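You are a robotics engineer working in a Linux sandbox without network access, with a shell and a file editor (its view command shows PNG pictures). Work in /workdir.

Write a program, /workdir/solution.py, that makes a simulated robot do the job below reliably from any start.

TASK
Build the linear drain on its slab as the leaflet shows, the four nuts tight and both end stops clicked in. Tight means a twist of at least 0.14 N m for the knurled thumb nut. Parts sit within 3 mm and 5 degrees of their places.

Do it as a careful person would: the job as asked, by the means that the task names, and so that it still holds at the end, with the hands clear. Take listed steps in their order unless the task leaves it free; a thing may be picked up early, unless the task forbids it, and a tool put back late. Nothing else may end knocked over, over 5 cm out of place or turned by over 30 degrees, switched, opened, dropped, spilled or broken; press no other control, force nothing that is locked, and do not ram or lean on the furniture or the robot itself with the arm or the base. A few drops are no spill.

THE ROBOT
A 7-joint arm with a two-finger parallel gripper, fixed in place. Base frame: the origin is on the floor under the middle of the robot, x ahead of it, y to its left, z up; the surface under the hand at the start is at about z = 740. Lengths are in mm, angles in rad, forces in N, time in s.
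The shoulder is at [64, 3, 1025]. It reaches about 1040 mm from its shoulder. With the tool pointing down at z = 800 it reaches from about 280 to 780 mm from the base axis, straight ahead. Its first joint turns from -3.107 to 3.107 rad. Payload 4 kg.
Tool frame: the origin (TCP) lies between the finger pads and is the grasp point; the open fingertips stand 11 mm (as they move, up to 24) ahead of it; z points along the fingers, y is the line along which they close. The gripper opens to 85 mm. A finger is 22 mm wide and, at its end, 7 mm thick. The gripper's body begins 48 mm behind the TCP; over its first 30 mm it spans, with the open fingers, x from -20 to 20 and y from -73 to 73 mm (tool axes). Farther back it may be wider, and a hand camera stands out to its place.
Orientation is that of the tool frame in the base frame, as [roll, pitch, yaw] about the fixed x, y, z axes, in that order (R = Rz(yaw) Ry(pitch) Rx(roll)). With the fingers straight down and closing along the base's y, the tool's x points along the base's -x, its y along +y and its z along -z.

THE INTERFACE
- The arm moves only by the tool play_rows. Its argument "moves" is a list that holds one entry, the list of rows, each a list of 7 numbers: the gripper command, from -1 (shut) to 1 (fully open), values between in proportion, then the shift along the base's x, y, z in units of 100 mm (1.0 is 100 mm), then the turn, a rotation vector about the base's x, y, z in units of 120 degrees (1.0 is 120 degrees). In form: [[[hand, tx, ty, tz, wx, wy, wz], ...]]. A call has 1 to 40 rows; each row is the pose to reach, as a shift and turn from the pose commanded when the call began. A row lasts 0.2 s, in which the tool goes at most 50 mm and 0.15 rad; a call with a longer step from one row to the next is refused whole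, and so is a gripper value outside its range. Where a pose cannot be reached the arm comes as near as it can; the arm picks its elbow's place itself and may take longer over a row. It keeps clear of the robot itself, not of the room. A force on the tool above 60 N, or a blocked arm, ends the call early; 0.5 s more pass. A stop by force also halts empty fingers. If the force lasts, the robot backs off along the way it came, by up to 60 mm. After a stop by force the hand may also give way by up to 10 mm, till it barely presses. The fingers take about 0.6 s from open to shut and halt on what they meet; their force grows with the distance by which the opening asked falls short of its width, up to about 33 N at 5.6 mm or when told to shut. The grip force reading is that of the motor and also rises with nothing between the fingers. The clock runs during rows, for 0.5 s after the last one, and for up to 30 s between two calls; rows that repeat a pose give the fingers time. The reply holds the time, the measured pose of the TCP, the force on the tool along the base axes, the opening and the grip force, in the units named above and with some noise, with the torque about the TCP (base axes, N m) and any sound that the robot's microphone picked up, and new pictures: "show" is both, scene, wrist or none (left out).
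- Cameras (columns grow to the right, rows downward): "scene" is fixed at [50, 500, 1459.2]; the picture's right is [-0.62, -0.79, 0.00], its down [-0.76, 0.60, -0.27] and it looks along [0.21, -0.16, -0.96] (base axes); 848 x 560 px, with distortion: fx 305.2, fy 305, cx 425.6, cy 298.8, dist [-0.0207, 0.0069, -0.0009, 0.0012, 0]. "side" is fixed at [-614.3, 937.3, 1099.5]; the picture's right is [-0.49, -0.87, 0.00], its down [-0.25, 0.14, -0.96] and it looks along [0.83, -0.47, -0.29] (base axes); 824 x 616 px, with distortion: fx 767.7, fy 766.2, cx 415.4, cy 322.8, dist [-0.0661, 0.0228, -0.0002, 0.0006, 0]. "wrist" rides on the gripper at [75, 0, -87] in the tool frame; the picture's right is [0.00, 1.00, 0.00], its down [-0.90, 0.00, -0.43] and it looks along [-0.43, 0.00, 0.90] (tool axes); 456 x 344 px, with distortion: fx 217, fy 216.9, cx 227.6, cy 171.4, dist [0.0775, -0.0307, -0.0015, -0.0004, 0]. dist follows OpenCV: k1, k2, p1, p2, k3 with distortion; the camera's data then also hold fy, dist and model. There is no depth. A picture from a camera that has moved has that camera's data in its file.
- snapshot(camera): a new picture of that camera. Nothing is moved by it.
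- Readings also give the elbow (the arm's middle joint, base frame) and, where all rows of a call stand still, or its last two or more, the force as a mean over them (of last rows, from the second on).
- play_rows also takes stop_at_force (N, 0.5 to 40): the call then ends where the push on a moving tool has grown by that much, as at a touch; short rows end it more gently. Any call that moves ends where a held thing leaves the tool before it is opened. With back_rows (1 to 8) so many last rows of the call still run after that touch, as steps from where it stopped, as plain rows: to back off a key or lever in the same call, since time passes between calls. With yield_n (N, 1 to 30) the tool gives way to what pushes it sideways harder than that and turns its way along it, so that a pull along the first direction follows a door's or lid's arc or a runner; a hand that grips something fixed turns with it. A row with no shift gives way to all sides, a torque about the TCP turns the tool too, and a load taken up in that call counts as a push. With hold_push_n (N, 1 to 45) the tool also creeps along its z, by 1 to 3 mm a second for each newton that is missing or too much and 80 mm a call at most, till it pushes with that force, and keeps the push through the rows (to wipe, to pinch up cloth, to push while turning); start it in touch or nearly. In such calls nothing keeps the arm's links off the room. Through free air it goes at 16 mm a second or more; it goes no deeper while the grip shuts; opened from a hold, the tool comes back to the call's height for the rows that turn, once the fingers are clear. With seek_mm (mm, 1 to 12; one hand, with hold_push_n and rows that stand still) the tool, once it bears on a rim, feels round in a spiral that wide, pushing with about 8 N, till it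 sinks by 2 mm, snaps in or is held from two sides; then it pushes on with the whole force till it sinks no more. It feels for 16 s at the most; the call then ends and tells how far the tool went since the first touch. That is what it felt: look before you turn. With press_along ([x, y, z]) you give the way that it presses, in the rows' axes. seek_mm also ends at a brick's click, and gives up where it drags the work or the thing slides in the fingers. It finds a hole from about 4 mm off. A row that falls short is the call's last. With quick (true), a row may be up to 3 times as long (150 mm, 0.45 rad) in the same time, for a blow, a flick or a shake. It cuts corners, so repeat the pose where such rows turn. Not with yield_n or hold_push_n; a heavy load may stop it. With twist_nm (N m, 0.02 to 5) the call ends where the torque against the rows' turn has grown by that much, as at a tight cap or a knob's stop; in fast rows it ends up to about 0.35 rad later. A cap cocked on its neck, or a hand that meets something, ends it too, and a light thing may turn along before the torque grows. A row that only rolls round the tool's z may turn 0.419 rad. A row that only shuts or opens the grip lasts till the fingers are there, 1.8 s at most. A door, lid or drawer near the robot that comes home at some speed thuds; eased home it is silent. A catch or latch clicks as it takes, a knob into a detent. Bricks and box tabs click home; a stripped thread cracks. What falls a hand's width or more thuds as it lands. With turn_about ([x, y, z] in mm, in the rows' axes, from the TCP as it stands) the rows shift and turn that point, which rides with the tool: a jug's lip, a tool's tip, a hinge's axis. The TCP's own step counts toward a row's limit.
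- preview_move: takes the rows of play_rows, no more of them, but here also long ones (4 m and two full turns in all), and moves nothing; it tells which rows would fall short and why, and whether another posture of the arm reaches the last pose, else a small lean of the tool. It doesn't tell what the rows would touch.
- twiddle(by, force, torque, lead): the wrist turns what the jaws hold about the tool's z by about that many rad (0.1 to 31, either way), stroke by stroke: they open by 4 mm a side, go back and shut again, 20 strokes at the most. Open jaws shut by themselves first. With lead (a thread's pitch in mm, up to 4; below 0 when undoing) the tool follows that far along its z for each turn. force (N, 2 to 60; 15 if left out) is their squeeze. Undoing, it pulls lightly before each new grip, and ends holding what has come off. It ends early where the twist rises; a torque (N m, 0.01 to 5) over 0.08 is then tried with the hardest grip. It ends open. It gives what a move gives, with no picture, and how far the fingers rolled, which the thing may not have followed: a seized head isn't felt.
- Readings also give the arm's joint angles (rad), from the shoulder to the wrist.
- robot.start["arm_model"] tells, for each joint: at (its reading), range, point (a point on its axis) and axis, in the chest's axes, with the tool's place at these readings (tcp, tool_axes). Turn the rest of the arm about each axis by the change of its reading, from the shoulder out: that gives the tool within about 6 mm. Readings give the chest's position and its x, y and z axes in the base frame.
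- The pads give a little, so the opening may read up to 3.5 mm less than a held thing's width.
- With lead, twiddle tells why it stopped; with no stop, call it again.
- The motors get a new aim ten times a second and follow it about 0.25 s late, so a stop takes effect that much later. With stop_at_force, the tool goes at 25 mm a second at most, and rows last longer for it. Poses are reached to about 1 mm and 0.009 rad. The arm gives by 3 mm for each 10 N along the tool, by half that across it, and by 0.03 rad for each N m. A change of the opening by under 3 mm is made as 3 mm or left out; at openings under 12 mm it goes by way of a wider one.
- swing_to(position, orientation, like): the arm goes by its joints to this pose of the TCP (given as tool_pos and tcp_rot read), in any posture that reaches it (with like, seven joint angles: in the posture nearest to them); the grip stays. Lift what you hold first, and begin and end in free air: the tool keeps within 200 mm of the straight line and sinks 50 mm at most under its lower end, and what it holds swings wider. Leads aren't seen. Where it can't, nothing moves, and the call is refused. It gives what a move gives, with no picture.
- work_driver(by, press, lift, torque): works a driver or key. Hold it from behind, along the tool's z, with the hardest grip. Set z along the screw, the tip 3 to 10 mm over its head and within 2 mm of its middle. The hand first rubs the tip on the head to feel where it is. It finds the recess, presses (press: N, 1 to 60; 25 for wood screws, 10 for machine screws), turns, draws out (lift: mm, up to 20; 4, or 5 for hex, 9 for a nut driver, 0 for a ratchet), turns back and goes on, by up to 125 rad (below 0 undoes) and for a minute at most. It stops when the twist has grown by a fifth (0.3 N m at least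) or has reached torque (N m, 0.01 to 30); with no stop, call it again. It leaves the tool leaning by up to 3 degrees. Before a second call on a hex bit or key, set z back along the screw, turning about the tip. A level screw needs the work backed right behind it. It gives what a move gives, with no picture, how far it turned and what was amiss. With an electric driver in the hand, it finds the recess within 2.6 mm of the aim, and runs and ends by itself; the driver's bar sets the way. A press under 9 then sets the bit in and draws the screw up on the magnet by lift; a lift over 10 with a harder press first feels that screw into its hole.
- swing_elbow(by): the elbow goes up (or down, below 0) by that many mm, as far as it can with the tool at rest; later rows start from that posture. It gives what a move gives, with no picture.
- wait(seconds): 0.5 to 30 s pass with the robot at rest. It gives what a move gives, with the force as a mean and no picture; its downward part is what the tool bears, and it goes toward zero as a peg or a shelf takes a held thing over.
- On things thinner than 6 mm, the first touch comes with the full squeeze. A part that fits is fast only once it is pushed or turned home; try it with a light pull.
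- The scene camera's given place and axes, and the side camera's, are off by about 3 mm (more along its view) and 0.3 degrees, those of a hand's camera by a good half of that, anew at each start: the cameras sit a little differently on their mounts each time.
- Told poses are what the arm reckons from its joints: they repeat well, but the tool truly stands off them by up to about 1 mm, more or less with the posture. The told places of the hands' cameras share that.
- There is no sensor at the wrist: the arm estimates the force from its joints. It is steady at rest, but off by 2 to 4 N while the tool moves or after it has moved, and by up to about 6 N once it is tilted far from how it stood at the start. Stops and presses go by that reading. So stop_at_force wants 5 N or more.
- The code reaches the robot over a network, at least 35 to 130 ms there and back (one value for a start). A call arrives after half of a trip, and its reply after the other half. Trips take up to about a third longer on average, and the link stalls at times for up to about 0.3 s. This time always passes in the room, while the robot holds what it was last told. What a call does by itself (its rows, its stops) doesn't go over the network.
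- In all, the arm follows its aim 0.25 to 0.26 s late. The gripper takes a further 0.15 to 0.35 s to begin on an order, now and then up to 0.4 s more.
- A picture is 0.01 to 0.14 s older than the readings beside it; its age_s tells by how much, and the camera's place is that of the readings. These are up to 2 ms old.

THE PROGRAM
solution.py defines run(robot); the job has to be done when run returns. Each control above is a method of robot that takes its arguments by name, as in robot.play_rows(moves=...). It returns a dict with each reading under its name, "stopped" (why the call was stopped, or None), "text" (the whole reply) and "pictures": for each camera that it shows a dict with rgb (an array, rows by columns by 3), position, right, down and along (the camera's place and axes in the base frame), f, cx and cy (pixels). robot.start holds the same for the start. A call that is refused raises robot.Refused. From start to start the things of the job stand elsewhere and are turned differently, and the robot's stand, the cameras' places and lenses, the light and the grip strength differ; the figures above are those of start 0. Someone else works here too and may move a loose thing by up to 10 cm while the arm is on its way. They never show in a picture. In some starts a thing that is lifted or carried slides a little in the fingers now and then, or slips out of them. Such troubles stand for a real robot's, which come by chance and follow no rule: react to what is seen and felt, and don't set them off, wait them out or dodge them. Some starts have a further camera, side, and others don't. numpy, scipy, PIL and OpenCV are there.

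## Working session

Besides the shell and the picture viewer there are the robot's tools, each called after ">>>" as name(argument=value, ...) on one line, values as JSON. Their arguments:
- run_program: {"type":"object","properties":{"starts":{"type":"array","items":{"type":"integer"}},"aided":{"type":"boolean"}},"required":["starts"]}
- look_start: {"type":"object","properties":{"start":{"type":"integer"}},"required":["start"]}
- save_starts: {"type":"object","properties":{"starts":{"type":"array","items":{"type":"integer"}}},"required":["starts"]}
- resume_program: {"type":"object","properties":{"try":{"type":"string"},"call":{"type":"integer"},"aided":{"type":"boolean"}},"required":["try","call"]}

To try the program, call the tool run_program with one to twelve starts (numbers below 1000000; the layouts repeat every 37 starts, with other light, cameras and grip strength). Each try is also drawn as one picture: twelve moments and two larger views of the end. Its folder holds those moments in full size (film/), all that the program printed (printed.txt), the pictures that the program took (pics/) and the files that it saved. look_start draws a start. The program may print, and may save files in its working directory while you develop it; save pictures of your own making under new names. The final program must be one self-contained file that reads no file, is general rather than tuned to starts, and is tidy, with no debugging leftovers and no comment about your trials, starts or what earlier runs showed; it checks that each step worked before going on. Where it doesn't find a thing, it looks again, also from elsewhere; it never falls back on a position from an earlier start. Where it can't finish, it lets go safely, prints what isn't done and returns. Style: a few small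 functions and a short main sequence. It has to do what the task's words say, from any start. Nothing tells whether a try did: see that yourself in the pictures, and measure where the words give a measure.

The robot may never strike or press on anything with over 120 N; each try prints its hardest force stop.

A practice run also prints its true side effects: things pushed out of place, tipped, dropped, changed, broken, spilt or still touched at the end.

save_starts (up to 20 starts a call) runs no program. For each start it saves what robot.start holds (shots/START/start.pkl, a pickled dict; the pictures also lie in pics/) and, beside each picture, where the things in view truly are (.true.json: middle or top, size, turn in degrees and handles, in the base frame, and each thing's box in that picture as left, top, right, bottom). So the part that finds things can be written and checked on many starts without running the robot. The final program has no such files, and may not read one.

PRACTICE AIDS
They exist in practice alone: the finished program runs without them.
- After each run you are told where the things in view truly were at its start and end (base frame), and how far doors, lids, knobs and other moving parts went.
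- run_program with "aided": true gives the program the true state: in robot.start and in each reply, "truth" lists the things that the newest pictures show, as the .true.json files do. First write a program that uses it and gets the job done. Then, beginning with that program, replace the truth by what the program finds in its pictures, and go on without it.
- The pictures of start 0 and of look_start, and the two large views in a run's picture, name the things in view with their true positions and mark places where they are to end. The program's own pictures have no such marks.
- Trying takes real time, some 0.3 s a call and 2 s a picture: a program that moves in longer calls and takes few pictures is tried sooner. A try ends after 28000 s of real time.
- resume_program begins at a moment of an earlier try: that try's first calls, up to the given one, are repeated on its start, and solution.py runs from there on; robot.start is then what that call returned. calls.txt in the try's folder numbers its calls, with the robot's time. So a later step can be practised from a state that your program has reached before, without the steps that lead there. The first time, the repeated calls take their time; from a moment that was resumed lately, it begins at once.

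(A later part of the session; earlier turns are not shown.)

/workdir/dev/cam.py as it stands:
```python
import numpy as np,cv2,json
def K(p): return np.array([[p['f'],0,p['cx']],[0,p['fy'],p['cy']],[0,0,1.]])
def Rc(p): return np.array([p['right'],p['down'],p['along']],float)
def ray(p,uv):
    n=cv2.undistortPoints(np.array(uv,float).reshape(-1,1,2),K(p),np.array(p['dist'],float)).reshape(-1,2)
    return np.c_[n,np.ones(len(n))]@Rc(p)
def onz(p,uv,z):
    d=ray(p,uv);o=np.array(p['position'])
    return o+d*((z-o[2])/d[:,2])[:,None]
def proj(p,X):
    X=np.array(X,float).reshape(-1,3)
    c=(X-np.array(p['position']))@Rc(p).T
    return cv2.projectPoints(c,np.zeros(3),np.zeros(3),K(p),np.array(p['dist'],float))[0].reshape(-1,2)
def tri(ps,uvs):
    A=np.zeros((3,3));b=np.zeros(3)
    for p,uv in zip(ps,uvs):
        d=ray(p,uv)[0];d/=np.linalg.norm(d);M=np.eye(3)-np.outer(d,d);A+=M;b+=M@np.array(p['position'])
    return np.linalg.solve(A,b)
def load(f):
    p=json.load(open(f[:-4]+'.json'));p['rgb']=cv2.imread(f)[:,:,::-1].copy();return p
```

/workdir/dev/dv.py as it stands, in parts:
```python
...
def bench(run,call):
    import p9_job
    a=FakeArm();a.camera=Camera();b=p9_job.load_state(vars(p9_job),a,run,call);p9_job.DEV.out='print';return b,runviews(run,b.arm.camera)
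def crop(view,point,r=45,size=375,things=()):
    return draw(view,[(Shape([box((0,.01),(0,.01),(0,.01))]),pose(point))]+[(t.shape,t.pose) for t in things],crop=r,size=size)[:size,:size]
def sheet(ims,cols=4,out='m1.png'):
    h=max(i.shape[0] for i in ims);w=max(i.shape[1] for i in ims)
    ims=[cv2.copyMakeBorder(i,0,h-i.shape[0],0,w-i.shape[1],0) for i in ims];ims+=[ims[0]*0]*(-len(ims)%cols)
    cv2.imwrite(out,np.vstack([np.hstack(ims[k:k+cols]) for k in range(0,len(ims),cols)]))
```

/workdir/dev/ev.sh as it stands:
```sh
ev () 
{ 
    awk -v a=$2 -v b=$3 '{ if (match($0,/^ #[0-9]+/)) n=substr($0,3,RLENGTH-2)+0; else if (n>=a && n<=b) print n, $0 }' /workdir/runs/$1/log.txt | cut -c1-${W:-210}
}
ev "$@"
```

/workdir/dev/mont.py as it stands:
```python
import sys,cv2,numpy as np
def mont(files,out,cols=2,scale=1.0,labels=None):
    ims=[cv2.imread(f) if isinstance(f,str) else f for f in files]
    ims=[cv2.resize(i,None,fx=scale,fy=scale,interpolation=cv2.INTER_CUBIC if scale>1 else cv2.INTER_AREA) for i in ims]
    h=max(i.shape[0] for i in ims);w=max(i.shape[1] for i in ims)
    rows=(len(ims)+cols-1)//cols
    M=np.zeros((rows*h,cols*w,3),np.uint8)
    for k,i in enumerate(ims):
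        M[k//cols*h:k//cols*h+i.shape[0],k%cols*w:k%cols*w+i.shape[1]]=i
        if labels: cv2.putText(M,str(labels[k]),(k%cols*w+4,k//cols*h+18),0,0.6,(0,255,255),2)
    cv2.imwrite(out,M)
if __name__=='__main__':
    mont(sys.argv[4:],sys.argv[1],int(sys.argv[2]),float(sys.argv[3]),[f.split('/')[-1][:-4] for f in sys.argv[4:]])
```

>>> run_program(starts=[75,76,77,78,79,80,81,82,83,84,85,86])

```text
start 75: the program ran to its end; ended at 1723 s after 463 calls; force stops 0; side effects: none; picture: runs/020_start75/film.png
truly, at the start (base frame, mm): outlet seal middle [470.0, 180.0, 763.0], turned -45.0 degrees; height sleeve middle [485.0, 266.0, 756.0], turned 72.0 degrees; height sleeve middle [424.0, 67.0, 768.0], turned -45.0 degrees; height sleeve middle [504.0, -29.0, 768.0], turned -128.0 degrees; height sleeve middle [604.0, 33.0, 756.0], turned -175.0 degrees; drain channel middle [56.0, 600.0, 779.0], turned 44.0 degrees; support bridge middle [593.0, 157.0, 766.0], turned -45.0 degrees; support bridge middle [632.0, 117.0, 766.0], turned -45.0 degrees; odour trap middle [366.0, 98.0, 765.0], turned -161.0 degrees; hair sieve middle [576.0, 74.0, 767.0], turned -45.0 degrees; tile carrier middle [191.0, 568.0, 756.0], turned -140.0 degrees; stone strip middle [576.0, 286.0, 758.0], turned 45.0 degrees; stone strip middle [629.0, 233.0, 758.0], turned 45.0 degrees; stone strip middle [682.0, 180.0, 758.0], turned 45.0 degrees; knurled thumb nut middle [418.0, 141.0, 766.0], turned -45.0 degrees; knurled thumb nut middle [457.0, 101.0, 766.0], turned -45.0 degrees
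truly, at the end (base frame, mm): outlet seal middle [325.0, 383.0, 779.0], turned -23.0 degrees; height sleeve middle [305.0, 482.0, 776.0], turned 168.0 degrees; height sleeve middle [345.0, 282.0, 776.0], turned -14.0 degrees; height sleeve middle [425.0, 362.0, 776.0], turned -88.0 degrees; height sleeve middle [225.0, 401.0, 776.0], turned -85.0 degrees; drain channel middle [325.0, 383.0, 795.0], turned 135.0 degrees; support bridge middle [276.0, 433.0, 809.0], turned -45.0 degrees; support bridge middle [375.0, 334.0, 809.0], turned -45.0 degrees; odour trap middle [325.0, 383.0, 790.0], turned -126.0 degrees; hair sieve middle [325.0, 383.0, 803.0], turned 14.0 degrees; tile carrier middle [325.0, 384.0, 823.0], turned -45.0 degrees; stone strip middle [325.0, 384.0, 829.0], turned 135.0 degrees; stone strip middle [269.0, 440.0, 829.0], turned 135.0 degrees; stone strip middle [382.0, 327.0, 829.0], turned 135.0 degrees; knurled thumb nut middle [305.0, 482.0, 809.0], turned -22.0 degrees; knurled thumb nut middle [426.0, 362.0, 809.0], turned -33.0 degrees
The drain is built.

start 76: the program ran to its end; ended at 1734 s after 472 calls; force stops 0; side effects: none; picture: runs/020_start76/film.png
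truly, at the start (base frame, mm): outlet seal middle [400.0, 322.0, 763.0], turned -45.0 degrees; height sleeve middle [286.0, 261.0, 768.0], turned 7.0 degrees; height sleeve middle [453.0, 107.0, 768.0], turned -64.0 degrees; height sleeve middle [422.0, 414.0, 756.0], turned -96.0 degrees; height sleeve middle [389.0, 194.0, 768.0], turned -41.0 degrees; drain channel middle [-14.0, 751.0, 779.0], turned 44.0 degrees; support bridge middle [522.0, 298.0, 766.0], turned -45.0 degrees; support bridge middle [561.0, 259.0, 766.0], turned -45.0 degrees; odour trap middle [453.0, 269.0, 765.0], turned -45.0 degrees; hair sieve middle [519.0, 192.0, 767.0], turned 45.0 degrees; tile carrier middle [32.0, 638.0, 756.0], turned -135.0 degrees; stone strip middle [506.0, 428.0, 758.0], turned 45.0 degrees; stone strip middle [559.0, 375.0, 758.0], turned 45.0 degrees; stone strip middle [612.0, 322.0, 758.0], turned 45.0 degrees; knurled thumb nut middle [347.0, 282.0, 766.0], turned -45.0 degrees; knurled thumb nut middle [387.0, 243.0, 766.0], turned -45.0 degrees
truly, at the end (base frame, mm): outlet seal middle [254.0, 524.0, 779.0], turned -12.0 degrees; height sleeve middle [355.0, 503.0, 776.0], turned 25.0 degrees; height sleeve middle [234.0, 623.0, 776.0], turned -16.0 degrees; height sleeve middle [154.0, 543.0, 776.0], turned -6.0 degrees; height sleeve middle [275.0, 423.0, 776.0], turned -6.0 degrees; drain channel middle [254.0, 524.0, 795.0], turned 135.0 degrees; support bridge middle [304.0, 475.0, 809.0], turned -45.0 degrees; support bridge middle [205.0, 574.0, 809.0], turned -45.0 degrees; odour trap middle [254.0, 523.0, 790.0], turned -25.0 degrees; hair sieve middle [255.0, 523.0, 803.0], turned 81.0 degrees; tile carrier middle [255.0, 524.0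, 823.0], turned -45.0 degrees; stone strip middle [256.0, 524.0, 829.0], turned 135.0 degrees; stone strip middle [198.0, 581.0, 829.0], turned 135.0 degrees; stone strip middle [313.0, 467.0, 829.0], turned 135.0 degrees; knurled thumb nut middle [355.0, 503.0, 809.0], turned -49.0 degrees; knurled thumb nut middle [274.0, 423.0, 809.0], turned -43.0 degrees
The drain is built.

start 77: the program ran to its end; ended at 2018 s after 517 calls; force stops 0; side effects: none; picture: runs/020_start77/film.png
truly, at the start (base frame, mm): outlet seal middle [435.0, 286.0, 763.0], turned -45.0 degrees; height sleeve middle [603.0, 148.0, 748.0], turned 44.0 degrees; height sleeve middle [435.0, 124.0, 768.0], turned -93.0 degrees; height sleeve middle [303.0, 253.0, 748.0], turned -138.0 degrees; height sleeve middle [361.0, 156.0, 756.0], turned -57.0 degrees; drain channel middle [28.0, 728.0, 779.0], turned 44.0 degrees; support bridge middle [557.0, 263.0, 766.0], turned -45.0 degrees; support bridge middle [597.0, 223.0, 766.0], turned -45.0 degrees; odour trap middle [488.0, 233.0, 765.0], turned -45.0 degrees; hair sieve middle [541.0, 180.0, 767.0], turned -45.0 degrees; tile carrier middle [112.0, 641.0, 756.0], turned 44.0 degrees; stone strip middle [541.0, 392.0, 758.0], turned 45.0 degrees; stone strip middle [594.0, 339.0, 758.0], turned 45.0 degrees; stone strip middle [647.0, 286.0, 758.0], turned 45.0 degrees; knurled thumb nut middle [383.0, 247.0, 766.0], turned -45.0 degrees; knurled thumb nut middle [422.0, 207.0, 766.0], turned -45.0 degrees
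truly, at the end (base frame, mm): outlet seal middle [289.0, 488.0, 779.0], turned -24.0 degrees; height sleeve middle [189.0, 509.0, 776.0], turned -76.0 degrees; height sleeve middle [389.0, 468.0, 776.0], turned -58.0 degrees; height sleeve middle [270.0, 589.0, 776.0], turned 91.0 degrees; height sleeve middle [308.0, 388.0, 776.0], turned -27.0 degrees; drain channel middle [289.0, 488.0, 795.0], turned 135.0 degrees; support bridge middle [240.0, 537.0, 809.0], turned -45.0 degrees; support bridge middle [339.0, 438.0, 809.0], turned -45.0 degrees; odour trap middle [289.0, 487.0, 790.0], turned -22.0 degrees; hair sieve middle [289.0, 487.0, 803.0], turned -11.0 degrees; tile carrier middle [290.0, 488.0, 823.0], turned 135.0 degrees; stone strip middle [290.0, 488.0, 829.0], turned 135.0 degrees; stone strip middle [233.0, 545.0, 829.0], turned 135.0 degrees; stone strip middle [347.0, 431.0, 829.0], turned 135.0 degrees; knurled thumb nut middle [389.0, 468.0, 809.0], turned -47.0 degrees; knurled thumb nut middle [308.0, 388.0, 809.0], turned -45.0 degrees
The drain is built.

start 78: the program ran to its end; ended at 1816 s after 514 calls; force stops 0; side effects: none; picture: runs/020_start78/film.png
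truly, at the start (base frame, mm): outlet seal middle [506.0, 216.0, 763.0], turned -45.0 degrees; height sleeve middle [564.0, 373.0, 748.0], turned 42.0 degrees; height sleeve middle [414.0, 165.0, 768.0], turned -136.0 degrees; height sleeve middle [499.0, 63.0, 768.0], turned -45.0 degrees; height sleeve middle [453.0, 63.0, 756.0], turned -135.0 degrees; drain channel middle [124.0, 673.0, 779.0], turned 44.0 degrees; support bridge middle [628.0, 192.0, 766.0], turned -45.0 degrees; support bridge middle [650.0, 168.0, 766.0], turned -54.0 degrees; odour trap middle [559.0, 163.0, 765.0], turned -45.0 degrees; hair sieve middle [643.0, 65.0, 759.0], turned 0.0 degrees; tile carrier middle [207.0, 587.0, 756.0], turned 44.0 degrees; stone strip middle [612.0, 322.0, 758.0], turned 45.0 degrees; stone strip middle [665.0, 269.0, 758.0], turned 45.0 degrees; stone strip middle [718.0, 216.0, 758.0], turned 45.0 degrees; knurled thumb nut middle [453.0, 176.0, 766.0], turned -45.0 degrees; knurled thumb nut middle [493.0, 136.0, 766.0], turned -45.0 degrees
truly, at the end (base frame, mm): outlet seal middle [360.0, 418.0, 779.0], turned -17.0 degrees; height sleeve middle [261.0, 438.0, 776.0], turned 105.0 degrees; height sleeve middle [380.0, 317.0, 776.0], turned -123.0 degrees; height sleeve middle [460.0, 398.0, 776.0], turned 2.0 degrees; height sleeve middle [340.0, 518.0, 776.0], turned -90.0 degrees; drain channel middle [361.0, 418.0, 795.0], turned 135.0 degrees; support bridge middle [311.0, 468.0, 809.0], turned -45.0 degrees; support bridge middle [411.0, 369.0, 809.0], turned -45.0 degrees; odour trap middle [360.0, 418.0, 790.0], turned -12.0 degrees; hair sieve middle [360.0, 418.0, 803.0], turned 47.0 degrees; tile carrier middle [361.0, 419.0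, 823.0], turned 135.0 degrees; stone strip middle [418.0, 363.0, 829.0], turned 135.0 degrees; stone strip middle [361.0, 419.0, 829.0], turned 135.0 degrees; stone strip middle [304.0, 476.0, 829.0], turned 135.0 degrees; knurled thumb nut middle [341.0, 518.0, 809.0], turned -50.0 degrees; knurled thumb nut middle [461.0, 398.0, 809.0], turned -33.0 degrees
The drain is built.

start 79: the program ran to its end; ended at 2039 s after 602 calls; force stops 0; side effects: none; picture: runs/020_start79/film.png
truly, at the start (base frame, mm): outlet seal middle [470.0, 322.0, 763.0], turned -45.0 degrees; height sleeve middle [328.0, 274.0, 748.0], turned -120.0 degrees; height sleeve middle [414.0, 202.0, 768.0], turned -34.0 degrees; height sleeve middle [702.0, 242.0, 748.0], turned 49.0 degrees; height sleeve middle [520.0, 117.0, 768.0], turned -115.0 degrees; drain channel middle [59.0, 760.0, 779.0], turned 47.0 degrees; support bridge middle [622.0, 177.0, 748.0], turned -32.0 degrees; support bridge middle [632.0, 259.0, 766.0], turned -45.0 degrees; odour trap middle [414.0, 159.0, 759.0], turned -44.0 degrees; hair sieve middle [576.0, 216.0, 767.0], turned -45.0 degrees; tile carrier middle [147.0, 677.0, 756.0], turned 47.0 degrees; stone strip middle [576.0, 428.0, 758.0], turned 45.0 degrees; stone strip middle [629.0, 375.0, 758.0], turned 45.0 degrees; stone strip middle [682.0, 322.0, 758.0], turned 45.0 degrees; knurled thumb nut middle [418.0, 282.0, 766.0], turned -45.0 degrees; knurled thumb nut middle [457.0, 243.0, 766.0], turned -45.0 degrees
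truly, at the end (base frame, mm): outlet seal middle [326.0, 523.0, 779.0], turned 18.0 degrees; height sleeve middle [225.0, 543.0, 776.0], turned -74.0 degrees; height sleeve middle [345.0, 422.0, 776.0], turned -30.0 degrees; height sleeve middle [304.0, 623.0, 776.0], turned 106.0 degrees; height sleeve middle [425.0, 503.0, 776.0], turned -66.0 degrees; drain channel middle [326.0, 523.0, 795.0], turned 135.0 degrees; support bridge middle [277.0, 572.0, 809.0], turned 135.0 degrees; support bridge middle [375.0, 474.0, 809.0], turned -45.0 degrees; odour trap middle [326.0, 523.0, 790.0], turned -72.0 degrees; hair sieve middle [326.0, 523.0, 803.0], turned -43.0 degrees; tile carrier middle [326.0, 522.0, 823.0], turned 135.0 degrees; stone strip middle [269.0, 579.0, 829.0], turned 135.0 degrees; stone strip middle [328.0, 519.0, 829.0], turned 135.0 degrees; stone strip middle [385.0, 463.0, 829.0], turned 135.0 degrees; knurled thumb nut middle [426.0, 503.0, 809.0], turned -50.0 degrees; knurled thumb nut middle [345.0, 422.0, 809.0], turned -40.0 degrees
The drain is built.

start 80: the program ran to its end; ended at 605 s after 252 calls; force stops 0; side effects: none; picture: runs/020_start80/film.png
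truly, at the start (base frame, mm): outlet seal middle [576.0, 286.0, 763.0], turned -45.0 degrees; height sleeve middle [517.0, 177.0, 768.0], turned -164.0 degrees; height sleeve middle [521.0, 117.0, 748.0], turned -47.0 degrees; height sleeve middle [595.0, 385.0, 748.0], turned 46.0 degrees; height sleeve middle [680.0, 109.0, 756.0], turned 126.0 degrees; drain channel middle [224.0, 753.0, 777.0], turned -136.0 degrees; support bridge middle [699.0, 263.0, 766.0], turned -45.0 degrees; support bridge middle [738.0, 223.0, 766.0], turned -45.0 degrees; odour trap middle [629.0, 233.0, 765.0], turned -45.0 degrees; hair sieve middle [682.0, 180.0, 767.0], turned -45.0 degrees; tile carrier middle [251.0, 634.0, 756.0], turned 44.0 degrees; stone strip middle [682.0, 392.0, 758.0], turned 45.0 degrees; stone strip middle [735.0, 339.0, 758.0], turned 45.0 degrees; stone strip middle [788.0, 286.0, 758.0], turned 45.0 degrees; knurled thumb nut middle [524.0, 247.0, 766.0], turned -45.0 degrees; knurled thumb nut middle [564.0, 207.0, 766.0], turned -45.0 degrees
truly, at the end (base frame, mm): outlet seal middle [431.0, 488.0, 779.0], turned -15.0 degrees; height sleeve middle [532.0, 467.0, 776.0], turned -147.0 degrees; height sleeve middle [411.0, 588.0, 776.0], turned 15.0 degrees; height sleeve middle [595.0, 385.0, 748.0], turned 46.0 degrees; height sleeve middle [452.0, 388.0, 776.0], turned 169.0 degrees; drain channel middle [224.0, 753.0, 777.0], turned -136.0 degrees; support bridge middle [699.0, 263.0, 766.0], turned -45.0 degrees; support bridge middle [738.0, 223.0, 766.0], turned -45.0 degrees; odour trap middle [629.0, 233.0, 765.0], turned -45.0 degrees; hair sieve middle [682.0, 180.0, 767.0], turned -45.0 degrees; tile carrier middle [251.0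, 634.0, 756.0], turned 44.0 degrees; stone strip middle [682.0, 392.0, 758.0], turned 45.0 degrees; stone strip middle [735.0, 339.0, 758.0], turned 45.0 degrees; stone strip middle [788.0, 286.0, 758.0], turned 45.0 degrees; knurled thumb nut middle [524.0, 247.0, 766.0], turned -45.0 degrees; knurled thumb nut middle [564.0, 207.0, 766.0], turned -45.0 degrees
Stopped, as the sleeve has moved. Not done: sleeve, channel, nut, nut, nut, nut, end stop, end stop, trap, sieve, bridge, bridge, carrier, strip, strip, strip.

start 81: the program ran to its end; ended at 2148 s after 617 calls; force stops 0; side effects: none; picture: runs/020_start81/film.png
truly, at the start (base frame, mm): outlet seal middle [523.0, 267.0, 763.0], turned 140.0 degrees; height sleeve middle [436.0, 197.0, 768.0], turned -71.0 degrees; height sleeve middle [431.0, 124.0, 748.0], turned 136.0 degrees; height sleeve middle [519.0, 100.0, 768.0], turned -18.0 degrees; height sleeve middle [590.0, 47.0, 768.0], turned -169.0 degrees; drain channel middle [127.0, 676.0, 779.0], turned 45.0 degrees; support bridge middle [663.0, 228.0, 766.0], turned -45.0 degrees; support bridge middle [703.0, 188.0, 766.0], turned -45.0 degrees; odour trap middle [594.0, 198.0, 765.0], turned -45.0 degrees; hair sieve middle [689.0, 86.0, 757.0], turned -141.0 degrees; tile carrier middle [212.0, 591.0, 756.0], turned 45.0 degrees; stone strip middle [647.0, 357.0, 758.0], turned 45.0 degrees; stone strip middle [700.0, 304.0, 758.0], turned 45.0 degrees; stone strip middle [783.0, 219.0, 757.0], turned -43.0 degrees; knurled thumb nut middle [474.0, 225.0, 763.0], turned -14.0 degrees; knurled thumb nut middle [528.0, 172.0, 766.0], turned -45.0 degrees
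truly, at the end (base frame, mm): outlet seal middle [396.0, 452.0, 779.0], turned 172.0 degrees; height sleeve middle [377.0, 552.0, 776.0], turned -41.0 degrees; height sleeve middle [296.0, 471.0, 776.0], turned -90.0 degrees; height sleeve middle [416.0, 351.0, 776.0], turned 9.0 degrees; height sleeve middle [497.0, 431.0, 776.0], turned -128.0 degrees; drain channel middle [396.0, 452.0, 795.0], turned 135.0 degrees; support bridge middle [446.0, 402.0, 809.0], turned -45.0 degrees; support bridge middle [347.0, 502.0, 809.0], turned -45.0 degrees; odour trap middle [396.0, 451.0, 790.0], turned -23.0 degrees; hair sieve middle [396.0, 450.0, 803.0], turned -142.0 degrees; tile carrier middle [397.0, 452.0, 823.0], turned 135.0 degrees; stone strip middle [399.0, 450.0, 829.0], turned 135.0 degrees; stone strip middle [455.0, 394.0, 829.0], turned 135.0 degrees; stone strip middle [341.0, 508.0, 829.0], turned -45.0 degrees; knurled thumb nut middle [376.0, 552.0, 809.0], turned -47.0 degrees; knurled thumb nut middle [496.0, 432.0, 809.0], turned -33.0 degrees
The drain is built.

start 82: the program ran to its end; ended at 1708 s after 448 calls; force stops 0; side effects: none; picture: runs/020_start82/film.png
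truly, at the start (base frame, mm): outlet seal middle [435.0, 286.0, 763.0], turned -45.0 degrees; height sleeve middle [476.0, 103.0, 768.0], turned -34.0 degrees; height sleeve middle [388.0, 173.0, 768.0], turned -45.0 degrees; height sleeve middle [599.0, 374.0, 768.0], turned -43.0 degrees; height sleeve middle [512.0, 82.0, 756.0], turned -162.0 degrees; drain channel middle [41.0, 740.0, 779.0], turned 46.0 degrees; support bridge middle [557.0, 263.0, 766.0], turned -45.0 degrees; support bridge middle [597.0, 223.0, 766.0], turned -45.0 degrees; odour trap middle [488.0, 233.0, 765.0], turned -45.0 degrees; hair sieve middle [541.0, 180.0, 767.0], turned -45.0 degrees; tile carrier middle [127.0, 657.0, 756.0], turned 46.0 degrees; stone strip middle [541.0, 392.0, 758.0], turned 45.0 degrees; stone strip middle [583.0, 330.0, 758.0], turned 134.0 degrees; stone strip middle [647.0, 286.0, 758.0], turned 45.0 degrees; knurled thumb nut middle [383.0, 247.0, 766.0], turned -45.0 degrees; knurled thumb nut middle [422.0, 207.0, 766.0], turned -45.0 degrees
truly, at the end (base frame, mm): outlet seal middle [290.0, 488.0, 779.0], turned -29.0 degrees; height sleeve middle [390.0, 468.0, 776.0], turned 9.0 degrees; height sleeve middle [309.0, 388.0, 776.0], turned -14.0 degrees; height sleeve middle [269.0, 589.0, 776.0], turned 0.0 degrees; height sleeve middle [189.0, 508.0, 776.0], turned -101.0 degrees; drain channel middle [290.0, 489.0, 795.0], turned 135.0 degrees; support bridge middle [340.0, 440.0, 809.0], turned -45.0 degrees; support bridge middle [241.0, 539.0, 809.0], turned -45.0 degrees; odour trap middle [290.0, 489.0, 790.0], turned -29.0 degrees; hair sieve middle [290.0, 489.0, 803.0], turned 2.0 degrees; tile carrier middle [290.0, 490.0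, 823.0], turned 135.0 degrees; stone strip middle [290.0, 490.0, 829.0], turned 135.0 degrees; stone strip middle [233.0, 547.0, 829.0], turned -45.0 degrees; stone strip middle [348.0, 432.0, 829.0], turned 135.0 degrees; knurled thumb nut middle [189.0, 508.0, 809.0], turned -20.0 degrees; knurled thumb nut middle [270.0, 588.0, 809.0], turned -32.0 degrees
The drain is built.

start 83: the program ran to its end; ended at 1808 s after 488 calls; force stops 0; side effects: none; picture: runs/020_start83/film.png
truly, at the start (base frame, mm): outlet seal middle [422.0, 350.0, 763.0], turned -43.0 degrees; height sleeve middle [317.0, 339.0, 748.0], turned -133.0 degrees; height sleeve middle [645.0, 273.0, 748.0], turned 47.0 degrees; height sleeve middle [409.0, 213.0, 768.0], turned 133.0 degrees; height sleeve middle [581.0, 207.0, 748.0], turned -128.0 degrees; drain channel middle [27.0, 797.0, 779.0], turned 44.0 degrees; support bridge middle [454.0, 155.0, 766.0], turned 154.0 degrees; support bridge middle [586.0, 293.0, 766.0], turned -43.0 degrees; odour trap middle [477.0, 299.0, 765.0], turned -43.0 degrees; hair sieve middle [532.0, 248.0, 767.0], turned -43.0 degrees; tile carrier middle [110.0, 710.0, 756.0], turned 44.0 degrees; stone strip middle [524.0, 460.0, 758.0], turned 47.0 degrees; stone strip middle [579.0, 409.0, 758.0], turned 47.0 degrees; stone strip middle [634.0, 357.0, 758.0], turned 47.0 degrees; knurled thumb nut middle [371.0, 309.0, 766.0], turned -43.0 degrees; knurled thumb nut middle [412.0, 270.0, 766.0], turned -43.0 degrees
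truly, at the end (base frame, mm): outlet seal middle [290.0, 558.0, 779.0], turned -16.0 degrees; height sleeve middle [190.0, 579.0, 776.0], turned -104.0 degrees; height sleeve middle [270.0, 659.0, 776.0], turned 132.0 degrees; height sleeve middle [390.0, 538.0, 776.0], turned 164.0 degrees; height sleeve middle [310.0, 458.0, 776.0], turned -19.0 degrees; drain channel middle [290.0, 557.0, 795.0], turned 135.0 degrees; support bridge middle [340.0, 508.0, 809.0], turned 135.0 degrees; support bridge middle [241.0, 607.0, 809.0], turned -45.0 degrees; odour trap middle [290.0, 557.0, 790.0], turned -26.0 degrees; hair sieve middle [290.0, 558.0, 803.0], turned -15.0 degrees; tile carrier middle [290.0, 558.0, 823.0], turned 135.0 degrees; stone strip middle [233.0, 615.0, 829.0], turned 135.0 degrees; stone strip middle [348.0, 501.0, 829.0], turned 135.0 degrees; stone strip middle [290.0, 558.0, 829.0], turned 135.0 degrees; knurled thumb nut middle [390.0, 539.0, 809.0], turned -42.0 degrees; knurled thumb nut middle [310.0, 458.0, 809.0], turned -30.0 degrees
The drain is built.

start 84: the program ran to its end; ended at 1969 s after 551 calls; force stops 0; side effects: none; picture: runs/020_start84/film.png
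truly, at the start (base frame, mm): outlet seal middle [435.0, 286.0, 763.0], turned -45.0 degrees; height sleeve middle [341.0, 153.0, 748.0], turned 118.0 degrees; height sleeve middle [321.0, 272.0, 748.0], turned 49.0 degrees; height sleeve middle [297.0, 228.0, 748.0], turned 63.0 degrees; height sleeve middle [657.0, 201.0, 748.0], turned 48.0 degrees; drain channel middle [47.0, 732.0, 779.0], turned 45.0 degrees; support bridge middle [557.0, 263.0, 766.0], turned -45.0 degrees; support bridge middle [597.0, 223.0, 766.0], turned -45.0 degrees; odour trap middle [488.0, 233.0, 765.0], turned -45.0 degrees; hair sieve middle [565.0, 163.0, 767.0], turned 71.0 degrees; tile carrier middle [132.0, 648.0, 756.0], turned 45.0 degrees; stone strip middle [541.0, 392.0, 758.0], turned 45.0 degrees; stone strip middle [594.0, 339.0, 758.0], turned 45.0 degrees; stone strip middle [647.0, 286.0, 758.0], turned 45.0 degrees; knurled thumb nut middle [383.0, 247.0, 766.0], turned -45.0 degrees; knurled thumb nut middle [422.0, 207.0, 766.0], turned -45.0 degrees
truly, at the end (base frame, mm): outlet seal middle [290.0, 488.0, 779.0], turned -30.0 degrees; height sleeve middle [310.0, 388.0, 776.0], turned -137.0 degrees; height sleeve middle [189.0, 508.0, 776.0], turned -46.0 degrees; height sleeve middle [389.0, 468.0, 776.0], turned 33.0 degrees; height sleeve middle [270.0, 588.0, 776.0], turned 15.0 degrees; drain channel middle [290.0, 488.0, 795.0], turned 135.0 degrees; support bridge middle [240.0, 537.0, 809.0], turned -45.0 degrees; support bridge middle [340.0, 438.0, 809.0], turned -45.0 degrees; odour trap middle [290.0, 488.0, 790.0], turned -22.0 degrees; hair sieve middle [290.0, 488.0, 803.0], turned 108.0 degrees; tile carrier middle [290.0, 489.0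, 823.0], turned 135.0 degrees; stone strip middle [290.0, 488.0, 829.0], turned 135.0 degrees; stone strip middle [233.0, 545.0, 829.0], turned 135.0 degrees; stone strip middle [348.0, 432.0, 829.0], turned 135.0 degrees; knurled thumb nut middle [310.0, 387.0, 809.0], turned -45.0 degrees; knurled thumb nut middle [390.0, 468.0, 809.0], turned -38.0 degrees
The drain is built.

start 85: the program ran to its end; ended at 2369 s after 672 calls; force stops 0; side effects: none; picture: runs/020_start85/film.png
truly, at the start (base frame, mm): outlet seal middle [506.0, 357.0, 763.0], turned -45.0 degrees; height sleeve middle [419.0, 284.0, 768.0], turned -45.0 degrees; height sleeve middle [459.0, 244.0, 768.0], turned -45.0 degrees; height sleeve middle [508.0, 170.0, 768.0], turned 168.0 degrees; height sleeve middle [554.0, 124.0, 756.0], turned -11.0 degrees; drain channel middle [99.0, 806.0, 779.0], turned 45.0 degrees; support bridge middle [628.0, 334.0, 766.0], turned -45.0 degrees; support bridge middle [686.0, 277.0, 766.0], turned 137.0 degrees; odour trap middle [559.0, 304.0, 765.0], turned -45.0 degrees; hair sieve middle [612.0, 251.0, 767.0], turned -45.0 degrees; tile carrier middle [184.0, 721.0, 756.0], turned 45.0 degrees; stone strip middle [593.0, 468.0, 758.0], turned 119.0 degrees; stone strip middle [665.0, 410.0, 758.0], turned 45.0 degrees; stone strip middle [718.0, 357.0, 758.0], turned 45.0 degrees; knurled thumb nut middle [453.0, 317.0, 766.0], turned -45.0 degrees; knurled thumb nut middle [493.0, 278.0, 766.0], turned -45.0 degrees
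truly, at the end (base frame, mm): outlet seal middle [361.0, 560.0, 779.0], turned -29.0 degrees; height sleeve middle [341.0, 660.0, 776.0], turned -28.0 degrees; height sleeve middle [460.0, 539.0, 776.0], turned -13.0 degrees; height sleeve middle [379.0, 460.0, 776.0], turned -162.0 degrees; height sleeve middle [261.0, 581.0, 776.0], turned 43.0 degrees; drain channel middle [360.0, 560.0, 795.0], turned 134.0 degrees; support bridge middle [408.0, 509.0, 809.0], turned -46.0 degrees; support bridge middle [312.0, 609.0, 809.0], turned 134.0 degrees; odour trap middle [361.0, 559.0, 790.0], turned -29.0 degrees; hair sieve middle [361.0, 559.0, 803.0], turned -13.0 degrees; tile carrier middle [361.0, 558.0, 823.0], turned 134.0 degrees; stone strip middle [362.0, 556.0, 829.0], turned 134.0 degrees; stone strip middle [304.0, 618.0, 829.0], turned 133.0 degrees; stone strip middle [418.0, 499.0, 829.0], turned 134.0 degrees; knurled thumb nut middle [260.0, 580.0, 809.0], turned -38.0 degrees; knurled thumb nut middle [341.0, 660.0, 809.0], turned -33.0 degrees
The drain is built.

start 86: the program ran to its end; ended at 745 s after 308 calls; force stops 0; side effects: none; picture: runs/020_start86/film.png
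truly, at the start (base frame, mm): outlet seal middle [435.0, 357.0, 763.0], turned -45.0 degrees; height sleeve middle [324.0, 339.0, 748.0], turned 32.0 degrees; height sleeve middle [452.0, 454.0, 748.0], turned 48.0 degrees; height sleeve middle [521.0, 248.0, 768.0], turned 136.0 degrees; height sleeve middle [344.0, 362.0, 748.0], turned 88.0 degrees; drain channel middle [29.0, 787.0, 779.0], turned 45.0 degrees; support bridge middle [639.0, 250.0, 748.0], turned 118.0 degrees; support bridge middle [567.0, 317.0, 766.0], turned -75.0 degrees; odour trap middle [488.0, 304.0, 765.0], turned -45.0 degrees; hair sieve middle [505.0, 194.0, 767.0], turned -152.0 degrees; tile carrier middle [114.0, 702.0, 756.0], turned 45.0 degrees; stone strip middle [525.0, 467.0, 758.0], turned 152.0 degrees; stone strip middle [594.0, 410.0, 758.0], turned 45.0 degrees; stone strip middle [647.0, 357.0, 758.0], turned 45.0 degrees; knurled thumb nut middle [383.0, 317.0, 766.0], turned -45.0 degrees; knurled thumb nut middle [422.0, 278.0, 766.0], turned -45.0 degrees
truly, at the end (base frame, mm): outlet seal middle [289.0, 559.0, 779.0], turned -23.0 degrees; height sleeve middle [269.0, 659.0, 776.0], turned -148.0 degrees; height sleeve middle [452.0, 454.0, 748.0], turned 48.0 degrees; height sleeve middle [390.0, 539.0, 776.0], turned 175.0 degrees; height sleeve middle [310.0, 459.0, 776.0], turned -104.0 degrees; drain channel middle [29.0, 787.0, 779.0], turned 45.0 degrees; support bridge middle [639.0, 250.0, 748.0], turned 118.0 degrees; support bridge middle [567.0, 317.0, 766.0], turned -75.0 degrees; odour trap middle [488.0, 304.0, 765.0], turned -45.0 degrees; hair sieve middle [505.0, 194.0, 767.0], turned -152.0 degrees; tile carrier middle [114.0, 702.0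, 756.0], turned 45.0 degrees; stone strip middle [525.0, 467.0, 758.0], turned 152.0 degrees; stone strip middle [594.0, 410.0, 758.0], turned 45.0 degrees; stone strip middle [647.0, 357.0, 758.0], turned 45.0 degrees; knurled thumb nut middle [383.0, 317.0, 766.0], turned -45.0 degrees; knurled thumb nut middle [422.0, 278.0, 766.0], turned -45.0 degrees
Stopped, as the sleeve has moved. Not done: sleeve, channel, nut, nut, nut, nut, end stop, end stop, trap, sieve, bridge, bridge, carrier, strip, strip, strip.
```

```bash
cd /workdir/dev; cat o1.txt o2.txt | cut -c1-260; grep -c MISHAP /workdir/runs/020*/log.txt; grep MISHAP /workdir/runs/020*/log.txt | sed 's/.*020_start//; s/.log.txt:MISHAP//' | uniq -c
```

```text
50 53s missing {} low ['carrier 0.76 0', 'nut 0.71 90'] false {'nut': '10x0.40@12'}
51 367s missing {} low ['nut 0.62 90'] false {'nut': '11x0.42@6'}
52 88s missing {} low ['bridge 0.74 0', 'strip 0.74 0', 'strip 0.73 0', 'strip 0.68 15'] false {'strip': '7x0.57@64', 'seal': '2x0.67@5'}
53 56s missing {} low [] false {'seal': '1x0.73@38'}
54 87s missing {} low ['bridge 0.76 0'] false {'bridge': '2x0.39@20', 'strip': '5x0.50@86', 'end stop': '1x0.51@14', 'nut': '4x0.47@10'}
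55 38s missing {} low [] false {}
56 42s missing {} low [] false {'seal': '1x0.56@4', 'end stop': '1x0.52@16'}
57 53s missing {} low [] false {}
58 66s missing {} low ['nut 0.72 180'] false {'nut': '8x0.46@9'}
59 60s missing {} low ['end stop 0.75 0', 'nut 0.69 90'] false {'end stop': '9x0.57@-7', 'nut': '10x0.46@7'}
60 52s missing {} low ['nut 0.69 90'] false {'seal': '7x0.55@-6', 'nut': '11x0.45@11'}
61 43s missing {} low ['nut 0.67 109'] false {'nut': '9x0.44@5'}
62 35s missing {} low [] false {}
63 181s missing {} low ['end stop 0.73 0'] false {'end stop': '9x0.56@-5', 'nut': '2x0.44@14'}
64 253s missing {} low ['nut 0.75 90'] false {'end stop': '1x0.36@118', 'nut': '9x0.47@-6'}
65 100s missing {} low ['end stop 0.75 0', 'nut 0.72 90'] false {'trap': '1x0.48@171', 'end stop': '9x0.72@3', 'nut': '10x0.42@7'}
66 53s missing {} low [] false {}
67 49s missing {} low [] false {}
68 39s missing {} low [] false {}
69 68s missing {} low ['nut 0.69 90'] false {'nut': '9x0.48@-4'}
70 47s missing {} low [] false {'nut': '1x0.43@4'}
71 57s missing {} low ['nut 0.73 90', 'nut 0.71 90'] false {'nut': '9x0.43@-4'}
72 31s missing {} low [] false {'end stop': '1x0.68@11'}
73 42s missing {'bridge': 1} low ['nut 0.74 180'] false {'bridge': '3x0.50@60', 'end stop': '4x0.72@5', 'nut': '11x0.48@13'}
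/workdir/runs/020_start75/log.txt:0
/workdir/runs/020_start76/log.txt:0
/workdir/runs/020_start77/log.txt:1
/workdir/runs/020_start78/log.txt:0
/workdir/runs/020_start79/log.txt:5
/workdir/runs/020_start80/log.txt:11
/workdir/runs/020_start81/log.txt:2
/workdir/runs/020_start82/log.txt:0
/workdir/runs/020_start83/log.txt:0
/workdir/runs/020_start84/log.txt:1
/workdir/runs/020_start85/log.txt:11
/workdir/runs/020_start86/log.txt:19
      1 77 the nut is not fast in its seat
      1 79 the seal is not in the fingers
      1 79 the sleeve is not in the fingers
      1 79 the sieve is not in the fingers
      2 79 the strip is not fast in its seat
     11 80 the sleeve has moved
      1 81 the carrier is not fast in its seat
      1 81 the strip does not go into its seat
      1 84 the sleeve has moved
      1 85 the nut is not fast in its seat
      1 85 the nut is not in the fingers
      2 85 the strip is not fast in its seat
      1 85 the strip is not in the fingers
      1 85 the strip has moved
      4 85 the strip is not fast in its seat
      1 85 the strip does not go into its seat
      3 86 there is no way to grip the sleeve
      1 86 the sleeve has moved
      1 86 there is no way to grip the sleeve
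      1 86 the sleeve has moved
      1 86 there is no way to grip the sleeve
     12 86 the sleeve has moved
```

```bash
cd /workdir/dev; cat stats.py; python3 stats.py 020 | cut -c1-400
```

```text
import sys,glob,re,numpy as np
np.set_printoptions(precision=1,suppress=True,linewidth=200)
rows={}
for d in sorted(sum((glob.glob(f'/workdir/runs/{a}*') for a in sys.argv[1:]),[])):
    kind=None
    try: L=open(d+'/log.txt').read().split('\n')
    except: continue
    for l in L:
        if l.startswith('building'): kind=re.match(r'building <([a-z ]+) ',l).group(1)
        m=re.match(r'(lowered|sought|pushed) \[(.*)\]',l)
        if m:
            v=list(map(float,m.group(2).split()))
            if m.group(1)=='lowered': rows.setdefault(kind,[]).append(f"\n" [:0]+f" |{d.split('start')[1]}: {v[2]:.1f}")
            elif m.group(1)=='sought': rows[kind].append(f" S({v[0]:.1f},{v[1]:.1f},{v[2]:.1f})")
            else: rows[kind].append(f" P{v[2]:.1f}")
for k,v in rows.items():
    s=''.join(v)
    s=re.sub(r'\|(\d+):((?:[^|]*))',lambda m:m.group(0),s)
    print(k,':',s)
seal :  |75: 9.3 S(-0.1,-0.1,-0.9) P-1.0 |76: 1.3 P1.3 |77: 0.0 P0.0 |78: 0.2 P-0.3 |79: 10.1 S(0.0,-0.4,-0.1) P-0.2 |80: 1.3 P1.3 |81: 2.6 P2.5 |82: 2.1 P1.1 |83: 14.4 S(0.9,0.7,0.9) P0.9 |84: 1.1 P0.8 |85: 1.1 P1.1 |86: 10.4 S(-0.2,-0.8,0.2) P0.2
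sleeve :  |75: -0.2 |75: -0.3 |75: -0.3 |75: 44.7 S(1.1,-1.6,-0.6) |76: 0.5 |76: 0.4 |76: 0.1 |76: 1.1 |77: 1.0 |77: 0.5 |77: 0.3 |77: 0.5 |78: 0.3 |78: 44.9 S(-0.1,-0.7,0.0) |78: -0.1 |78: 0.4 |79: -0.2 |79: 36.8 |79: 0.0 |79: -0.1 |80: 0.5 |80: 0.1 |80: 0.5 |81: 0.4 |81: 0.1 |81: 0.2 |81: 45.3 S(-1.9,-0.7,0.7) |82: -0.0 |82: -0.4 |82: -0.1 |82: -0.3 |83: 0.6 |83: 0.2 |83: 0.6 |83: 0.3 |84: 0.5 |
channel :  |75: 0.6 P0.5 |76: 16.8 S(0.1,0.6,0.9) P0.9 |77: 16.2 S(1.1,-1.4,0.3) P0.2 |78: 1.0 P0.9 |79: 0.5 P0.4 |81: 1.0 P0.9 |82: 0.5 P0.4 |83: 16.2 S(0.2,-1.4,1.6) P1.5 |84: 1.5 P1.4 |85: 18.4 S(0.4,-0.6,2.9) P2.7
nut :  |75: 5.8 |75: 6.2 |75: 5.6 |75: 5.8 |76: 5.9 |76: 6.2 |76: 6.2 |76: 6.5 |77: 6.5 |77: 6.3 |77: 6.5 |77: 11.0 S(-1.2,-0.9,6.0) |77: 4.6 |78: 6.1 |78: 5.9 |78: 5.9 |78: 6.0 |79: 6.2 |79: 9.8 S(-1.4,-3.5,5.5) |79: 6.6 |79: 10.3 S(-0.1,-0.8,5.4) |81: 6.2 |81: 6.5 |81: 6.7 |81: 11.3 S(-1.2,0.0,6.3) |82: 5.8 |82: 6.0 |82: 6.2 |82: 6.3 |83: 6.1 |83: 6.4 |83: 5.9 |83: 9.7 S(-0.6,-1.0,5.8) |84: 5.9 
end stop :  |75: 0.2 P-13.1 |75: 19.6 S(-0.0,-0.2,-0.5) P-14.1 |76: -0.6 P-2.0 |76: 0.2 P-1.2 |77: 22.2 S(-0.4,0.3,0.1) P-1.3 |77: 20.1 S(-1.0,-0.4,-1.2) P-2.7 |78: 21.6 S(0.2,-0.2,-0.5) P-2.7 |78: 1.0 P-0.9 |79: 21.0 S(-0.7,-1.1,-1.3) P-2.6 |79: 20.6 S(0.1,-1.8,-1.2) P-1.5 |81: 20.1 S(-1.9,-0.6,-1.0) P-2.5 |81: 20.8 S(-2.4,0.4,-1.7) P-1.9 |82: 21.2 S(-0.2,-0.0,-0.7) P-2.0 |82: -0.7 P-1.7 |83: -0.
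trap :  |75: 14.2 S(-1.0,-0.5,-0.8) P-2.0 |76: 1.0 P0.8 |77: 1.4 P1.1 |78: 13.8 S(-0.7,-1.2,-0.2) P-0.5 |79: 0.3 P0.2 |81: 0.9 P0.5 |82: 14.0 S(0.3,0.5,-0.1) P-0.2 |83: 0.2 P-0.0 |84: 15.9 S(-0.6,0.5,-0.6) P-0.8 |85: 1.1 P1.1
sieve :  |75: -0.4 |76: -0.1 |77: 0.2 |78: -0.5 |79: -0.3 |81: 0.2 |82: 0.0 |83: -0.7 |84: -0.8 |85: -0.4
bridge :  |75: -0.4 |75: -0.1 |76: -0.9 |76: -0.4 |77: -0.3 |77: -0.8 |78: -0.2 |78: -0.6 |79: 23.4 S(1.0,1.7,-0.5) |79: 0.6 |81: 0.1 |81: 5.3 S(-1.0,-0.7,-1.1) |82: 0.5 |82: -0.6 |83: -0.9 |83: 21.1 S(-0.1,-1.2,-1.5) |84: -0.7 |84: -0.9 |85: -0.7 |85: 1.0
carrier :  |75: -0.7 |76: -1.2 |77: -1.4 |78: 2.5 |79: -1.1 |81: 1.8 |81: 1.3 |82: -0.4 |83: -0.7 |84: 0.4 |85: 1.3
strip :  |75: 1.1 |75: 0.9 |75: 1.2 |76: 3.0 |76: 0.4 |76: 2.8 |77: 1.1 |77: 1.6 |77: 2.8 |78: 0.1 |78: 2.7 |78: -0.2 |79: 0.9 |79: 0.2 |79: 12.4 S(-1.1,-0.2,1.0) |79: 12.1 S(-1.0,0.9,2.0) |79: 12.7 S(-3.7,2.4,3.5) |79: 2.9 |81: 5.3 S(0.7,-0.2,0.8) |81: 3.0 S(-2.1,-3.5,3.5) |81: 4.7 S(1.4,-0.6,4.4) |81: 12.4 S(4.4,-0.7,5.2) |81: 5.3 S(-1.0,0.2,1.7) |81: 5.4 S(1.3,-0.6,0.7) |82: 2.5 |82: 0.4 |82: 1
```

```bash
cd /workdir/dev; for s in 80 86; do echo == $s; n=$(awk '{ if (match($0,/^ #[0-9]+/)) n=substr($0,3,RLENGTH-2)+0; else if ($1=="MISHAP") {print n; exit} }' /workdir/runs/020_start$s/log.txt); W=200 bash ev.sh 020_start$s $((n-6)) $((n+22)) | grep -v found | head -24; done
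```

```text
== 80
80 inspected sleeve [-0.07 0.32 0.02 -0.] 0.81
80 heard 
80 STATE 80 built 3 loose 17 cpu 47
82 refit <sleeve [595.9 386.1 748.6] z[-0.72 0.69 -0.] x-43.6 s0.86> [0.21 0.27 -0.01 -0. -0. -0.07]
82 refit <end stop [620. 341.8 767.7] z[-0. 0. 1.] x135.2 s0.76> [0.08 -0.73 -0.2 -0. -0. 0.75]
82 refit <end stop [660.3 302.3 767.8] z[-0. 0. 1.] x135.2 s0.94> [0.75 -0.53 -1.57 -0.97 -0.42 0.11]
82 turning <sleeve [595.9 386.1 748.6] z[0.72 -0.69 0.] x-43.6 s0.86> 5.48 17.80 25 tool [-0.69 -0.72 0. -0.31 0.29 -0.91] <sleeve [502.2 418.5 776.] z[-0. 0. 1.] x120.0 s1.00> [-0.45 0.78 -0.42]
84 refit <sleeve [595.8 386. 748.6] z[0.72 -0.69 -0.] x136.3 s0.41> [-0.14 -0.18 -0. 0. 0. -0.08]
84 MISHAP the sleeve has moved
86 inspected sleeve [-0.16 -0.67 -0. 0.] 0.15
88 inspected sleeve [0.4 0.05 -0. 0.] 0.08
94 refit <sleeve [522.5 116.9 748.6] z[-0.73 -0.68 -0.] x43.2 s0.95> [-0.03 -0.33 0.01 0. -0. -0.1]
94 refit <nut [564.1 207.8 765.7] z[0. 0. 1.] x147.9 s0.92> [-0.11 -0.15 -0.01 -0. 0. -0.07]
94 turning <sleeve [522.5 116.9 748.6] z[0.73 0.68 0.] x43.2 s0.95> 4.79 17.80 28 tool [0.68 -0.73 -0. -0.31 -0.29 -0.91] <sleeve [681.7 53.2 755.7] z[-0. 0. 1.] x90.0 s1.00> [0. 0.91 -0.42]
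96 refit <sleeve [522. 117. 748.7] z[0.73 0.69 -0.] x-136.6 s0.82> [-0.42 0.13 0.01 -0. 0. 0.18]
96 refit <sleeve [522.2 117. 748.7] z[0.73 0.69 0.] x43.5 s0.92> [0.19 0.04 0.05 0. -0. 0.13]
102 held sleeve [0.59 0.05 0.36 0.23] 0.72 [0.59 0.05 0.36 0.23] 0.72
== 86
61 lowered [0.41 -0.24 0.37]
65 inspected sleeve [-0.04 0.13 0.02 -0.] 0.86
65 heard 
65 STATE 65 built 2 loose 18 cpu 43
67 refit <sleeve [344.3 362.3 748.8] z[-1. 0.03 0.] x-91.8 s0.92> [0.18 -0.66 -0. 0. 0. -0.13]
67 refit <sleeve [323.9 339.1 748.8] z[-0.53 0.85 0.] x31.8 s0.99> [0.11 -0.87 -0. 0. 0. -0.04]
67 refit <nut [382.5 317.2 765.9] z[-0. 0. 1.] x-4.0 s0.91> [0.58 -0.25 0.01 -0. -0. 1.08]
67 MISHAP there is no way to grip the sleeve
69 refit <sleeve [344.5 362.4 748.8] z[-1. 0.04 -0.] x-92.3 s0.98> [0.17 0.11 0. -0. -0. -0.53]
69 refit <sleeve [324.2 339.3 748.8] z[-0.53 0.85 -0.] x31.8 s0.99> [0.28 0.18 -0. -0. -0. -0.04]
69 refit <nut [382.7 317.4 765.9] z[0. -0. 1.] x-4.2 s0.96> [0.26 0.2 -0. 0. 0. -0.14]
69 MISHAP there is no way to grip the sleeve
71 refit <sleeve [343.9 362.2 748.8] z[-1. 0.04 0.] x-92.4 s0.99> [-0.53 -0.2 0. 0. 0. -0.12]
71 refit <sleeve [323.7 339.1 748.8] z[0.52 -0.85 -0.] x31.6 s0.98> [-0.55 -0.25 0. 0. 0. -0.21]
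71 refit <nut [382.2 317. 765.9] z[-0. 0. 1.] x-3.5 s0.95> [-0.56 -0.36 0.01 -0. -0. 0.68]
71 MISHAP there is no way to grip the sleeve
73 refit <sleeve [451.9 454. 748.8] z[0.71 -0.71 0.] x-45.0 s0.86> [0.09 -0.74 0.01 -0. -0. 0.47]
73 refit <end stop [517.9 372. 768.] z[-0. 0. 1.] x134.6 s0.96> [0.48 -1.16 -2.02 -1.24 -0.72 -0.09]
73 refit <end stop [477.9 411.5 767.9] z[-0. 0. 1.] x134.7 s0.77> [-0.48 -1.57 -2.45 -0.43 -0.2 0.01]
73 turning <sleeve [451.9 454. 748.8] z[0.71 -0.71 0.] x-45.0 s0.86> 6.27 17.80 23 tool [-0.71 -0.71 0. -0.35 0.35 -0.87] <sleeve [382.5 449.5 776.1] z[-0. -0. 1.] x120.0 s1.00> [-0.43 0.75 -0.5]
75 refit <sleeve [451.2 454.2 748.8] z[0.71 -0.7 -0.] x135.6 s0.22> [-0.66 0.26 -0. 0. 0. 0.6]
75 MISHAP the sleeve has moved
77 inspected sleeve [0.06 -0.71 -0. -0.] 0.17
79 inspected sleeve [0.17 -0.53 -0. 0.] 0.08
```

```bash
cd /workdir/dev; cat > t28.py <<'E'
from dv import *
from p9_job import *
ims=[]
for run,st,c,p in (('020_start80',80,84,(595.9,386.1,748.6)),('020_start86',65,75,(451.9,454,748.8))):
    b,V=bench(run,st);t=min(b.loose,key=lambda x:np.linalg.norm(x.place-p))
    ims+=[crop(V[c-2],t.place,70,450,[t]),crop(V[c],t.place,70,450,[t])]
b,V=bench('020_start86',65);t=min(b.loose,key=lambda x:np.linalg.norm(x.place-(344,362,748)))
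ims+=[crop(V[67],t.place,80,450,[t])]
sheet(ims,3)
E
python3 t28.py
```

```text
(no output)
```

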